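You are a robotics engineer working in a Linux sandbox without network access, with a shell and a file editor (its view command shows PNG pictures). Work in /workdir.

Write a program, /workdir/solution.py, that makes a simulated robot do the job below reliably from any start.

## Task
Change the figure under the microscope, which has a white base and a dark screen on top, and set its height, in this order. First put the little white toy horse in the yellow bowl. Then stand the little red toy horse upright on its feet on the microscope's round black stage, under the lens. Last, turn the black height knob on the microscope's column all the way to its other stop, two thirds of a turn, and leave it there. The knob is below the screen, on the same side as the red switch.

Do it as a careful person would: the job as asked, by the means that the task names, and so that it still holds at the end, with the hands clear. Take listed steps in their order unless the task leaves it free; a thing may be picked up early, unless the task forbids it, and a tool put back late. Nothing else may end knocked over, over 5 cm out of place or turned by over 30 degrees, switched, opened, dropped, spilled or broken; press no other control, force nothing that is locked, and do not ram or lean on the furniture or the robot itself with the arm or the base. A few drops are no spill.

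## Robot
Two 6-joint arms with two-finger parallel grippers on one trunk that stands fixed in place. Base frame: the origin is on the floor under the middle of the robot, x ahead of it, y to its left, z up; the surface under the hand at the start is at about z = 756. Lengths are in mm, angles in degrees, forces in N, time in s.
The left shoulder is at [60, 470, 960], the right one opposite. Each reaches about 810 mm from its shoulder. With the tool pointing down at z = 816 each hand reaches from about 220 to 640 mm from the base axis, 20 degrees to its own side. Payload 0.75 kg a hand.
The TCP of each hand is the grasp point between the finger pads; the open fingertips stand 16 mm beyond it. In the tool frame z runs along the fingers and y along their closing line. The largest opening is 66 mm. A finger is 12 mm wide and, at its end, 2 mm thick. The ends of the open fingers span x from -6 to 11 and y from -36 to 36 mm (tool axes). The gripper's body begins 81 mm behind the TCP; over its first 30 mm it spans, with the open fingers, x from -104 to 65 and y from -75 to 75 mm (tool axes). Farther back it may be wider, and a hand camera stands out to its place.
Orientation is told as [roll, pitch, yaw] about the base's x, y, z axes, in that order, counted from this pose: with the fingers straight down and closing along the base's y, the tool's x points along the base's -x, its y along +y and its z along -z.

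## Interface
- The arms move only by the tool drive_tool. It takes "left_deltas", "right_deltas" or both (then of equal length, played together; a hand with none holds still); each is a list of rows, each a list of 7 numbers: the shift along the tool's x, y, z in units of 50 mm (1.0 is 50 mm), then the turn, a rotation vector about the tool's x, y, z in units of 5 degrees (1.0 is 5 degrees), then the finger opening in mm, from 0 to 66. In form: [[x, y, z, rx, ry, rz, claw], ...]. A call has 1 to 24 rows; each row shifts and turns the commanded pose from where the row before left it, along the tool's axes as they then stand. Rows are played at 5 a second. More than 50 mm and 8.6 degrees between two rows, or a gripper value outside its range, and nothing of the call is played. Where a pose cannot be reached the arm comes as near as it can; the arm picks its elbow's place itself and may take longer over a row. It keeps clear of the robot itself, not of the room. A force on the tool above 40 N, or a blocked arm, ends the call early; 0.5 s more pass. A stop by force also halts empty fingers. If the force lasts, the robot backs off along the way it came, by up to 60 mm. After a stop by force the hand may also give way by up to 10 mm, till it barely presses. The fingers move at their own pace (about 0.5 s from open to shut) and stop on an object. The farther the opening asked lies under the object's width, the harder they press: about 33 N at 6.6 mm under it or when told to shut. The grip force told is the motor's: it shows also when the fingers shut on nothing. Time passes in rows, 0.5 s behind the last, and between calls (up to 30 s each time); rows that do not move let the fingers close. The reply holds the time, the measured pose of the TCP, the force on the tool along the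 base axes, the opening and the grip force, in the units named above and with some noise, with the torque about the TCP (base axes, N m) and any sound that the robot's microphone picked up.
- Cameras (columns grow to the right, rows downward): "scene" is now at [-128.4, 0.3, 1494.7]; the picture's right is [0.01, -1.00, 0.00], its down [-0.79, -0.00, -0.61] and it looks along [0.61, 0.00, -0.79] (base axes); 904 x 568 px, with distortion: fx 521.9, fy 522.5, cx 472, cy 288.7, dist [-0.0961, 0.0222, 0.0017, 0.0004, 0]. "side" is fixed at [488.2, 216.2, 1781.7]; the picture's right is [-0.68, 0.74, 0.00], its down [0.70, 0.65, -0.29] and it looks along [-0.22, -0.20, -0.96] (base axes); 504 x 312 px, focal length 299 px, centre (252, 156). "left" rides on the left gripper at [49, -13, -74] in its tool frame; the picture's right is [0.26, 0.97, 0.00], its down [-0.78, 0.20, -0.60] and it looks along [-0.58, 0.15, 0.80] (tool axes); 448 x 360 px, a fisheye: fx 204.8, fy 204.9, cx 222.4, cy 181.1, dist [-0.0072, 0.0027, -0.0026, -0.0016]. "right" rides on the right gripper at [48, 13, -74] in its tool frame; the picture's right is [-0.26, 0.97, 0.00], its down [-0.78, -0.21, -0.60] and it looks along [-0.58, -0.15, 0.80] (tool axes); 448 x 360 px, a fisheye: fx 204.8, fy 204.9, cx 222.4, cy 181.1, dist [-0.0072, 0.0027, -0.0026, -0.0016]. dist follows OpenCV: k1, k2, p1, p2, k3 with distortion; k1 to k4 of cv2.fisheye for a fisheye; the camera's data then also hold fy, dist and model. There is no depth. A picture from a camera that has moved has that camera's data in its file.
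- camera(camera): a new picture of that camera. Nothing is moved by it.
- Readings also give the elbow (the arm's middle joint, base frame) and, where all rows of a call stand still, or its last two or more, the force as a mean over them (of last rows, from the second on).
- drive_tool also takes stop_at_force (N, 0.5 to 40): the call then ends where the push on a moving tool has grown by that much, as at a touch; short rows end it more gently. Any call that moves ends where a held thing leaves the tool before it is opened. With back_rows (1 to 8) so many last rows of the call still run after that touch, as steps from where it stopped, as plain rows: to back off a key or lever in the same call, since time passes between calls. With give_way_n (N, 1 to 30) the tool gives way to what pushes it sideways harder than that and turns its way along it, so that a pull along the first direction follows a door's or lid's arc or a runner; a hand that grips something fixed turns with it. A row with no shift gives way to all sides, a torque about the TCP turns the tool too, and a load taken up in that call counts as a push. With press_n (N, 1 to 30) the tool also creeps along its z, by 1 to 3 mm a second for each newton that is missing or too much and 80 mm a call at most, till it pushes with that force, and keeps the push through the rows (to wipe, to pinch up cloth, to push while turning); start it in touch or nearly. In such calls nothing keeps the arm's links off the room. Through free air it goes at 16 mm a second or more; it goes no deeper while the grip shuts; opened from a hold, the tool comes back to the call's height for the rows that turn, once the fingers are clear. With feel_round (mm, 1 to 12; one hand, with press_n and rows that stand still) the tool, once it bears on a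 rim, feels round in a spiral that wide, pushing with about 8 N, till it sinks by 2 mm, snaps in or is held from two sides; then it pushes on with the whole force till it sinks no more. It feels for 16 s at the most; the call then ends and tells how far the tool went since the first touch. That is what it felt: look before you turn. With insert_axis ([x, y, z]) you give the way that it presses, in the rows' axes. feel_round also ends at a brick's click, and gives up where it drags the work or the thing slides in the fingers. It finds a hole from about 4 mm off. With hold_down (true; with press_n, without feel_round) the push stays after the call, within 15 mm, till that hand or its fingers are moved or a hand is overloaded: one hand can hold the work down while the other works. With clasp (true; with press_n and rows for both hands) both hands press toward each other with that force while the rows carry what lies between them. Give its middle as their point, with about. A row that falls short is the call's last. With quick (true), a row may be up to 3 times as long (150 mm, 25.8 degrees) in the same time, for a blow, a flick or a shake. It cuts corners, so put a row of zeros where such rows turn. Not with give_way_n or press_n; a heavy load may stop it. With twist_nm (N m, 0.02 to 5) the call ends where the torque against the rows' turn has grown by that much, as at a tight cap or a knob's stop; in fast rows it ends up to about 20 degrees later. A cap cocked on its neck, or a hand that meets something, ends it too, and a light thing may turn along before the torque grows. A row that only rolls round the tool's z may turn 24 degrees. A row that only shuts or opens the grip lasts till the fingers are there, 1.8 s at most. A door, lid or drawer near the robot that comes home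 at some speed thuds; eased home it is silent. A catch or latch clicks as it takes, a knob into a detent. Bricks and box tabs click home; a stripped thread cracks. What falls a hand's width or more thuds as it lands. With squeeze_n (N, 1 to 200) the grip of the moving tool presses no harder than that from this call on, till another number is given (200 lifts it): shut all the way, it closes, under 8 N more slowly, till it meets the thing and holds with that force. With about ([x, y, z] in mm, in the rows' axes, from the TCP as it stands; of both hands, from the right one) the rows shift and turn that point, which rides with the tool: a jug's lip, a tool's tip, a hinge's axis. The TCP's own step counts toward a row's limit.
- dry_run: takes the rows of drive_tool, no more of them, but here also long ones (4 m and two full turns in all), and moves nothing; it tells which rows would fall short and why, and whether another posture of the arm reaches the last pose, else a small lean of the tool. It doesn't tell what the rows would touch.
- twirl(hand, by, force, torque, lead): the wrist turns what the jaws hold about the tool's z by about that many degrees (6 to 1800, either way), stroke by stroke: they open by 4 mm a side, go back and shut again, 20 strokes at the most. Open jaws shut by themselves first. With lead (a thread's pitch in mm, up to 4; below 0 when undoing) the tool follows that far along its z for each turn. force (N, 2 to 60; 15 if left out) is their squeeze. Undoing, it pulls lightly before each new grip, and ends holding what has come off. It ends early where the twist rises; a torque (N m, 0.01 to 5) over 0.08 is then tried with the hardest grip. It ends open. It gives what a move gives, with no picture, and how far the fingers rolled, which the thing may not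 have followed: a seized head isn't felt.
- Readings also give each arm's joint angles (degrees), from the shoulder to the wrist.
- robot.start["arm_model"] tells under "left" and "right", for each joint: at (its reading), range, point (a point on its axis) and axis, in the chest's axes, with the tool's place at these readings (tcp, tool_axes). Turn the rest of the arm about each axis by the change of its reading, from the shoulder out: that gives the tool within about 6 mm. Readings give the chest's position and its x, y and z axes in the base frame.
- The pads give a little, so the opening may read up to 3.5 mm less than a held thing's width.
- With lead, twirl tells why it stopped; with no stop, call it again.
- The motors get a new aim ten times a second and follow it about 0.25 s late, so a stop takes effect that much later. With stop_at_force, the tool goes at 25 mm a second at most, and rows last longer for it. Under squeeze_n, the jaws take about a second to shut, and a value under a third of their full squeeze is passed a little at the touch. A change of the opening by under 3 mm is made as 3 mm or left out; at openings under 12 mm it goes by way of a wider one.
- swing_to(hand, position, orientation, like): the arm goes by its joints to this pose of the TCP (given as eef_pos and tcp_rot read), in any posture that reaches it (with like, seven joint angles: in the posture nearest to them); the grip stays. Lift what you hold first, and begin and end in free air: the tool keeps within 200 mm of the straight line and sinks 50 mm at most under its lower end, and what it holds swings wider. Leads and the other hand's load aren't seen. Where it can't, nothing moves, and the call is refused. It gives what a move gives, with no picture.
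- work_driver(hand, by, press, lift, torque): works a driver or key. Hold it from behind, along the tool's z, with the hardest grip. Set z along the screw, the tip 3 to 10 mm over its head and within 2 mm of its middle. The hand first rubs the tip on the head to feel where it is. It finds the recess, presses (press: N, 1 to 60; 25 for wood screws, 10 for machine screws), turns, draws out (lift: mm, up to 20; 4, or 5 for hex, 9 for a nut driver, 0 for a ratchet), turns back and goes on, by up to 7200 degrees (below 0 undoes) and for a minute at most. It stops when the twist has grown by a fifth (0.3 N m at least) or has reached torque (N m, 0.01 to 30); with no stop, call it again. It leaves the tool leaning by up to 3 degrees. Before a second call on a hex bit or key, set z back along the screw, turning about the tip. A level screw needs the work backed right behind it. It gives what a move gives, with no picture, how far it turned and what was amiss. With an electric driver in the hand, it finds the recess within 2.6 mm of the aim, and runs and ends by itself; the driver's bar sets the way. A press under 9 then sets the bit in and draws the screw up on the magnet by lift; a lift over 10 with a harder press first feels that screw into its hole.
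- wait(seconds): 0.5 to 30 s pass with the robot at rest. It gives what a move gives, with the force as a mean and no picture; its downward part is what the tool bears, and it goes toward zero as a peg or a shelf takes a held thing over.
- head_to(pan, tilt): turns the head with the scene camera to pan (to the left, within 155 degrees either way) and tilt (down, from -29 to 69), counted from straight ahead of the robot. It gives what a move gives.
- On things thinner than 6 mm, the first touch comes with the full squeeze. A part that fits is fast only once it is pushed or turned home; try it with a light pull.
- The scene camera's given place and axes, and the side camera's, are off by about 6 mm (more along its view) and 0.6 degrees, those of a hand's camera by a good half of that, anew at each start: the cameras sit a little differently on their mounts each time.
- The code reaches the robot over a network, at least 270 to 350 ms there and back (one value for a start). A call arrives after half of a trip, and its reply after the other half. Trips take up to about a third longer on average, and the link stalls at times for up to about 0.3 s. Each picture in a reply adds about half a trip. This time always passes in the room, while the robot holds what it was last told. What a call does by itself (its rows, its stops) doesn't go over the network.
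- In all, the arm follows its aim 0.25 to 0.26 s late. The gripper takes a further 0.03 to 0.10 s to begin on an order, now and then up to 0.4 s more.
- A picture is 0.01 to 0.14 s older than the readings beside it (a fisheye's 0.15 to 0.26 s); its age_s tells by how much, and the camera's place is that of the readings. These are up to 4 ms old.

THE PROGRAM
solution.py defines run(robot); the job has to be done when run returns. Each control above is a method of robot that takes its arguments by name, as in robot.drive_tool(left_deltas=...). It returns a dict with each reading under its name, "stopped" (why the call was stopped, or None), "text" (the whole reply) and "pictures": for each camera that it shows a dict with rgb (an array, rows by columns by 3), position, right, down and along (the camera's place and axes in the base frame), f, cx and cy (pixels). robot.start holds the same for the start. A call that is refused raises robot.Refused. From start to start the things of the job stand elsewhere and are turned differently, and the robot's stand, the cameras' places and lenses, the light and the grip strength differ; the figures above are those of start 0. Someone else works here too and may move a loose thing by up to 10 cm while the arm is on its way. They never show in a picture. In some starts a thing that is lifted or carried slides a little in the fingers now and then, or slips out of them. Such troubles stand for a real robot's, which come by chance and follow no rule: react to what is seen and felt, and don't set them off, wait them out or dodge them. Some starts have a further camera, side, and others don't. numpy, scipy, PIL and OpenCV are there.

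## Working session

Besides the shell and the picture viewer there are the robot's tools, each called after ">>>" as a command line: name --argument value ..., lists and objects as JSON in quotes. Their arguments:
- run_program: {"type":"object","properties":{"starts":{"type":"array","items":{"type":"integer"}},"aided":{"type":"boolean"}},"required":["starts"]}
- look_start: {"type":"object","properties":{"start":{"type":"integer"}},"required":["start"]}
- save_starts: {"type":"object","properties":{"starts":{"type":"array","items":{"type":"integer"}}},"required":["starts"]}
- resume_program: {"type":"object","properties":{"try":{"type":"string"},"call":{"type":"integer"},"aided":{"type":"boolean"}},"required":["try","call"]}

Start 0 reads:
time: 0.0
left_eef_pos: [270.5, 105.5, 1082.2]
left_tcp_rot: [0.7, 0.4, 0.0]
left_ft_force: [0.3, -0.5, 0.8]
left_moment: [0.04, 0.03, 0.01]
left_finger_gap: 66.1
left_gripper_force: 0.0
left_joint angles: [60.0, 13.4, 0.0, 68.2, 0.0, 99.3, 59.9]
left_elbow: [123.1, 360.1, 1238.0]
right_eef_pos: [325.0, -141.0, 1013.7]
right_tcp_rot: [-0.6, 0.3, 0.2]
right_ft_force: [1.5, -0.1, 0.2]
right_moment: [-0.03, 0.02, 0.0]
right_finger_gap: 66.1
right_gripper_force: 0.1
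right_joint angles: [51.2, 13.1, 0.0, 81.8, -0.1, 85.9, 51.0]
right_elbow: [138.9, -371.8, 1238.9]
chest position: [-0.1, 0.0, 960.1]
chest axes: [[1.0, 0.0004, 0.0], [-0.0004, 1.0, 0.0], [0.0, 0.0, 1.0]]
head pan, tilt: [0.3, 52.1]
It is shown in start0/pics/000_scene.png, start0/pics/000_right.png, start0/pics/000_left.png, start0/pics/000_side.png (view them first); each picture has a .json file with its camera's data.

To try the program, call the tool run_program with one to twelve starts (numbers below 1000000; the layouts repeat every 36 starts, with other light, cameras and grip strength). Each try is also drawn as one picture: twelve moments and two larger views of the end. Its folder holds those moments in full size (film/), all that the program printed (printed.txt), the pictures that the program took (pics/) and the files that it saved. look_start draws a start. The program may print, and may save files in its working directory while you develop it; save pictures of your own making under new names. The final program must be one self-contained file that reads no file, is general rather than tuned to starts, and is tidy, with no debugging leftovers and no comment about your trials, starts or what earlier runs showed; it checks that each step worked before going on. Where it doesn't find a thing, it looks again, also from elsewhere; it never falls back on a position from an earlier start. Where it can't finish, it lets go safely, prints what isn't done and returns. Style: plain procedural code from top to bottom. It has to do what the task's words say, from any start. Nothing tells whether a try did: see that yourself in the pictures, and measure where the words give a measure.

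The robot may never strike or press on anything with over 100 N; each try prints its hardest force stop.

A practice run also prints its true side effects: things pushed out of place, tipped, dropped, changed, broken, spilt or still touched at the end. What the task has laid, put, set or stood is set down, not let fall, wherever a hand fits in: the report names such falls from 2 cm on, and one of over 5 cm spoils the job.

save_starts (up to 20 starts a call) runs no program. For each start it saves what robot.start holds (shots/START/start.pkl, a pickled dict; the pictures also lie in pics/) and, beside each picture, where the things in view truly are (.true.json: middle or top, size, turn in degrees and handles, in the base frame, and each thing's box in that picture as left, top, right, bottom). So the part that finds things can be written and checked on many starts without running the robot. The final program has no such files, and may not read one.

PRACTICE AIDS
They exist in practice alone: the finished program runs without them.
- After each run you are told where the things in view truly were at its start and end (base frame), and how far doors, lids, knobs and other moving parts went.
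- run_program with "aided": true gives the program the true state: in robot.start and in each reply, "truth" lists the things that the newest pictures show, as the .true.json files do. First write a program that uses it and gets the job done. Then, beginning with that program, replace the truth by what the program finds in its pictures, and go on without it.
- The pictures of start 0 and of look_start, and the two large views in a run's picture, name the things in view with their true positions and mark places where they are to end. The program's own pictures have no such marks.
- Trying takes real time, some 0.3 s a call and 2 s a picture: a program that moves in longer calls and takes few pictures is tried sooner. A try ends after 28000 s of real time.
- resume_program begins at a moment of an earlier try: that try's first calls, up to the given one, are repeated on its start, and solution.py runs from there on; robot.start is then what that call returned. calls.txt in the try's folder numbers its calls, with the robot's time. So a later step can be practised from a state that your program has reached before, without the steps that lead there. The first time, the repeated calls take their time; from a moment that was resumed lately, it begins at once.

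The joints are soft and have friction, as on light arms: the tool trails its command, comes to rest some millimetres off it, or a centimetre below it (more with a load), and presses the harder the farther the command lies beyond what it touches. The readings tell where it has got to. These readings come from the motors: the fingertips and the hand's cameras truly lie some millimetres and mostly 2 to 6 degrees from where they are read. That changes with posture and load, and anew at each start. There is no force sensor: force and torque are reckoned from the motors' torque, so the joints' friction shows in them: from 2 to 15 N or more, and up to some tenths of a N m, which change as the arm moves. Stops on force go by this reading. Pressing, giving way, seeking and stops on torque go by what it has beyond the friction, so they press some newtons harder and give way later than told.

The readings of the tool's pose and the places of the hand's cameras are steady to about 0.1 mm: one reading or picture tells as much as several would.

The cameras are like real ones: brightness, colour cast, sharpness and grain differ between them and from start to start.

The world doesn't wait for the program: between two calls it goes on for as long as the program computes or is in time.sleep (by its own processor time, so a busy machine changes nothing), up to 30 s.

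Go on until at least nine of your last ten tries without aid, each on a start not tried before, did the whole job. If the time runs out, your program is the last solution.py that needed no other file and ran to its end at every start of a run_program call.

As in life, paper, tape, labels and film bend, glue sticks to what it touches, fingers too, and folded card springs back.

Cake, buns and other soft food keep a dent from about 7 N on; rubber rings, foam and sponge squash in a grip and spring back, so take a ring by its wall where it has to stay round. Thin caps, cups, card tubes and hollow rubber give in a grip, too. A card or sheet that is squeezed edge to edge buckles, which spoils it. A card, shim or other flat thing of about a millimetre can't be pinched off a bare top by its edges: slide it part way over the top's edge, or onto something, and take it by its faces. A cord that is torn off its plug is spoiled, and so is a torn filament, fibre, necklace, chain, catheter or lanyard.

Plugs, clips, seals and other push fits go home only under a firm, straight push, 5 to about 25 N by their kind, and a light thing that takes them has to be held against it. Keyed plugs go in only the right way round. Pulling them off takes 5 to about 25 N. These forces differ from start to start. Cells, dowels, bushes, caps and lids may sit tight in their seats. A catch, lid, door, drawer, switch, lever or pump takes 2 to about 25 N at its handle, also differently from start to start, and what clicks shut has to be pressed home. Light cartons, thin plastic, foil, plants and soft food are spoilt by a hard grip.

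```bash
cd /workdir; ls -laR . | head -50; for f in start0/pics/*.json; do echo $f; cat $f; echo; done; nproc; python -V; pip list 2>/dev/null
```

```text
.:
total 16
drwxr-xr-x  4 agent agent 4096 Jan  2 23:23 .
drwxr-xr-x 22 root  root  4096 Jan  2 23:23 ..
drwxr-xr-x  2 agent agent 4096 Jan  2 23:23 pics
drwxr-xr-x  3 agent agent 4096 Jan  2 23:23 start0

./pics:
total 8
drwxr-xr-x 2 agent agent 4096 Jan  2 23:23 .
drwxr-xr-x 4 agent agent 4096 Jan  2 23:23 ..

./start0:
total 12
drwxr-xr-x 3 agent agent 4096 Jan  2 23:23 .
drwxr-xr-x 4 agent agent 4096 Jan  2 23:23 ..
drwxr-xr-x 2 agent agent 4096 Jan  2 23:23 pics

./start0/pics:
total 1664
drwxr-xr-x 2 agent agent   4096 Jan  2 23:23 .
drwxr-xr-x 3 agent agent   4096 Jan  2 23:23 ..
-rw-r--r-- 1 agent agent    272 Jan  1  1970 000_left.json
-rw-r--r-- 1 agent agent 271548 Jan  1  1970 000_left.png
-rw-r--r-- 1 agent agent    275 Jan  1  1970 000_right.json
-rw-r--r-- 1 agent agent 252351 Jan  1  1970 000_right.png
-rw-r--r-- 1 agent agent    270 Jan  1  1970 000_scene.json
-rw-r--r-- 1 agent agent 846741 Jan  1  1970 000_scene.png
-rw-r--r-- 1 agent agent    196 Jan  1  1970 000_side.json
-rw-r--r-- 1 agent agent 300408 Jan  1  1970 000_side.png
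start0/pics/000_left.json
{"position": [222.1, 92.0, 1155.3], "right": [-0.2542, 0.9671, 0.0135], "down": [0.7798, 0.1968, 0.5943], "along": [0.572, 0.1616, -0.8041], "f": 204.8, "cx": 222.4, "cy": 181.1, "fy": 204.9, "dist": [-0.0072, 0.0027, -0.0026, -0.0016], "model": "fisheye", "age_s": 0.168}
start0/pics/000_right.json
{"position": [276.3, -126.5, 1088.6], "right": [0.2546, 0.967, -0.0127], "down": [0.7795, -0.1975, 0.5944], "along": [0.5723, -0.1613, -0.804], "f": 204.8, "cx": 222.4, "cy": 181.1, "fy": 204.9, "dist": [-0.0072, 0.0027, -0.0026, -0.0016], "model": "fisheye", "age_s": 0.239}
start0/pics/000_scene.json
{"position": [-128.4, 0.3, 1494.7], "right": [0.0057, -1.0, 0.0], "down": [-0.7891, -0.0045, -0.6143], "along": [0.6143, 0.0035, -0.7891], "f": 521.9, "cx": 472.0, "cy": 288.7, "fy": 522.5, "dist": [-0.0961, 0.0222, 0.0017, 0.0004, 0], "model": "radial", "age_s": 0.042}
start0/pics/000_side.json
{"position": [488.2, 216.2, 1781.7], "right": [-0.6771, 0.7359, 0.0], "down": [0.7032, 0.6471, -0.2947], "along": [-0.2168, -0.1995, -0.9556], "f": 298.6, "cx": 252.0, "cy": 156.0, "age_s": 0.055}
2
Python 3.13.15
```

View /workdir/start0/pics/000_scene.png

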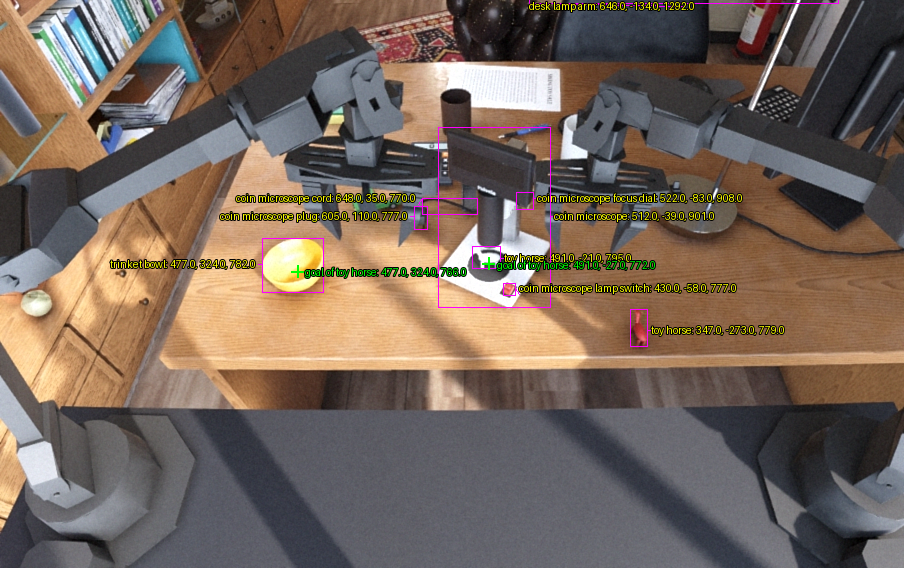

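View /workdir/start0/pics/000_right.png

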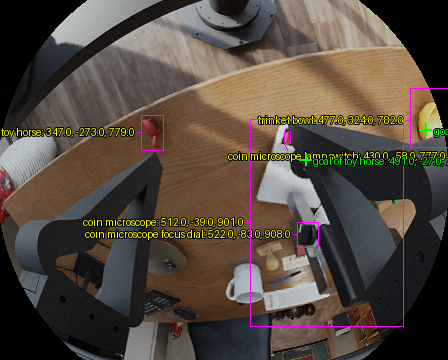

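View /workdir/start0/pics/000_left.png

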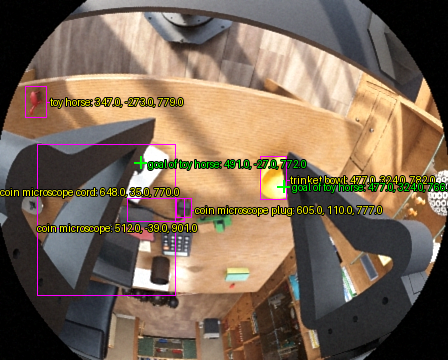

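View /workdir/start0/pics/000_side.png

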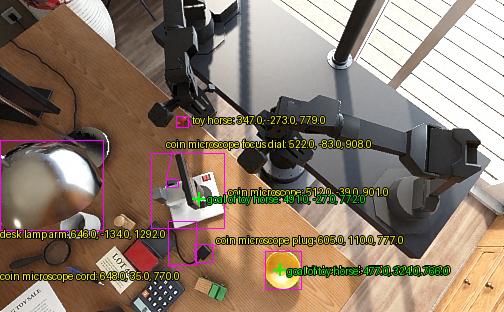

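>>> save_starts --starts '[0,1,2,3,4,5,6,7,8,9,10,11,12,13,14,15,16,17,18,19]'

```text
shots/0: start.pkl, pics/000_scene.true.json, pics/000_right.true.json, pics/000_left.true.json, pics/000_side.true.json
shots/1: start.pkl, pics/000_scene.true.json, pics/000_right.true.json, pics/000_left.true.json, pics/000_side.true.json
shots/2: start.pkl, pics/000_scene.true.json, pics/000_right.true.json, pics/000_left.true.json, pics/000_side.true.json
shots/3: start.pkl, pics/000_scene.true.json, pics/000_right.true.json, pics/000_left.true.json, pics/000_side.true.json
shots/4: start.pkl, pics/000_scene.true.json, pics/000_right.true.json, pics/000_left.true.json, pics/000_side.true.json
shots/5: start.pkl, pics/000_scene.true.json, pics/000_right.true.json, pics/000_left.true.json, pics/000_side.true.json
shots/6: start.pkl, pics/000_scene.true.json, pics/000_right.true.json, pics/000_left.true.json, pics/000_side.true.json
shots/7: start.pkl, pics/000_scene.true.json, pics/000_right.true.json, pics/000_left.true.json, pics/000_side.true.json
shots/8: start.pkl, pics/000_scene.true.json, pics/000_right.true.json, pics/000_left.true.json, pics/000_side.true.json
shots/9: start.pkl, pics/000_scene.true.json, pics/000_right.true.json, pics/000_left.true.json, pics/000_side.true.json
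shots/10: start.pkl, pics/000_scene.true.json, pics/000_right.true.json, pics/000_left.true.json, pics/000_side.true.json
shots/11: start.pkl, pics/000_scene.true.json, pics/000_right.true.json, pics/000_left.true.json, pics/000_side.true.json
shots/12: start.pkl, pics/000_scene.true.json, pics/000_right.true.json, pics/000_left.true.json, pics/000_side.true.json
shots/13: start.pkl, pics/000_scene.true.json, pics/000_right.true.json, pics/000_left.true.json, pics/000_side.true.json
shots/14: start.pkl, pics/000_scene.true.json, pics/000_right.true.json, pics/000_left.true.json, pics/000_side.true.json
shots/15: start.pkl, pics/000_scene.true.json, pics/000_right.true.json, pics/000_left.true.json, pics/000_side.true.json
shots/16: start.pkl, pics/000_scene.true.json, pics/000_right.true.json, pics/000_left.true.json, pics/000_side.true.json
shots/17: start.pkl, pics/000_scene.true.json, pics/000_right.true.json, pics/000_left.true.json, pics/000_side.true.json
shots/18: start.pkl, pics/000_scene.true.json, pics/000_right.true.json, pics/000_left.true.json, pics/000_side.true.json
shots/19: start.pkl, pics/000_scene.true.json, pics/000_right.true.json, pics/000_left.true.json, pics/000_side.true.json
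```

```bash
cd /workdir; ls -R shots | head -40; cat shots/0/pics/*scene*.true.json; python -c "
import numpy, scipy, cv2, PIL; print(numpy.__version__, scipy.__version__, cv2.__version__, PIL.__version__)"; python -c "import matplotlib"; python -c "import torch"; python -c "import numba"; which gcc g++; free -g
```

```text
shots:
0
1
10
11
12
13
14
15
16
17
18
19
2
3
4
5
6
7
8
9

shots/0:
pics
start.pkl

shots/0/pics:
000_left.json
000_left.png
000_left.true.json
000_right.json
000_right.png
000_right.true.json
000_scene.json
000_scene.png
000_scene.true.json
000_side.json
000_side.png
000_side.true.json

{"time_s": 0.0, "things": [{"name": "toy horse", "centre": [491.0, -21.0, 795.0], "size": [52.0, 17.0, 45.0], "yaw": 90.0, "tilt": 0, "foot_top_z": [772.0, 817.0], "box": [472, 246, 500, 268]}, {"name": "trinket bowl", "centre": [477.0, 324.0, 782.0], "size": [110.0, 107.0, 51.0], "yaw": -43.0, "tilt": 0, "foot_top_z": [756.0, 807.0], "box": [262, 238, 323, 292]}, {"name": "toy horse", "centre": [347.0, -273.0, 779.0], "size": [52.0, 17.0, 45.0], "yaw": 11.0, "tilt": 0, "foot_top_z": [756.0, 801.0], "box": [630, 309, 647, 346]}, {"name": "coin microscope stage", "top": [491.0, -27.0, 772.0], "size": [40.0, 40.0], "yaw": -120.0}, {"name": "coin microscope focus dial", "centre": [522.0, -83.0, 908.0], "handles": [[519.0, -89.0, 908.0]], "moves": "turns", "axis": [0.49, 0.87, 0.0], "pivot": [526.0, -76.0, 908.0], "now": 0.0, "shut_open": [0.0, 240.0], "box": [516, 192, 533, 209]}, {"name": "coin microscope", "centre": [512.0, -39.0, 901.0], "size": [150.0, 170.0, 290.0], "yaw": -120.0, "tilt": 0, "foot_top_z": [756.0, 1046.0], "box": [438, 127, 550, 307]}, {"name": "coin microscope lamp switch", "centre": [430.0, -58.0, 777.0], "handles": [[428.0, -57.0, 786.0]], "moves":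 "turns", "axis": [0.49, 0.87, 0.0], "pivot": [432.0, -59.0, 772.0], "now": -0.0, "shut_open": [0.0, 40.0], "box": [503, 283, 515, 295]}, {"name": "desk lamp arm", "centre": [646.0, -134.0, 1292.0], "handles": [[669.0, -329.0, 1328.0]], "moves": "turns", "axis": [-1.0, 0.0, 0.0], "pivot": [655.0, -485.0, 1224.0], "now": 0.1, "shut_open": [-15.0, 35.0], "box": [529, -30, 838, 3]}, {"name": "coin microscope plug", "centre": [605.0, 110.0, 777.0], "size": [36.0, 40.0, 43.0], "yaw": 89.0, "tilt": 12, "foot_top_z": [752.0, 802.0], "box": [414, 206, 427, 229]}, {"name": "coin microscope cord", "centre": [648.0, 35.0, 770.0], "corners": [[615.0, -40.0, 766.0], [626.0, -43.0, 763.0], [663.0, 101.0, 776.0], [637.0, 110.0, 781.0]], "top_z": 781.0, "box": [422, 198, 477, 214]}]}2.3.5 1.16.1 4.12.0 12.3.0
               total        used        free      shared  buff/cache   available
Mem:               3           0           3           0           0           3
Swap:              0           0           0Traceback (most recent call last):
  File "<string>", line 1, in <module>
    import matplotlib
ModuleNotFoundError: No module named 'matplotlib'
Traceback (most recent call last):
  File "<string>", line 1, in <module>
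    import torch
ModuleNotFoundError: No module named 'torch'
Traceback (most recent call last):
  File "<string>", line 1, in <module>
    import numba
ModuleNotFoundError: No module named 'numba'
which: no gcc in (/usr/local/sbin:/usr/local/bin:/usr/sbin:/usr/bin:/sbin:/bin)
which: no g++ in (/usr/local/sbin:/usr/local/bin:/usr/sbin:/usr/bin:/sbin:/bin)
```

>>> save_starts --starts '[20,21,22,23,24,25]'

```text
shots/20: start.pkl, pics/000_scene.true.json, pics/000_right.true.json, pics/000_left.true.json, pics/000_side.true.json
shots/21: start.pkl, pics/000_scene.true.json, pics/000_right.true.json, pics/000_left.true.json, pics/000_side.true.json
shots/22: start.pkl, pics/000_scene.true.json, pics/000_right.true.json, pics/000_left.true.json, pics/000_side.true.json
shots/23: start.pkl, pics/000_scene.true.json, pics/000_right.true.json, pics/000_left.true.json, pics/000_side.true.json
shots/24: start.pkl, pics/000_scene.true.json, pics/000_right.true.json, pics/000_left.true.json, pics/000_side.true.json
shots/25: start.pkl, pics/000_scene.true.json, pics/000_right.true.json, pics/000_left.true.json, pics/000_side.true.json
```

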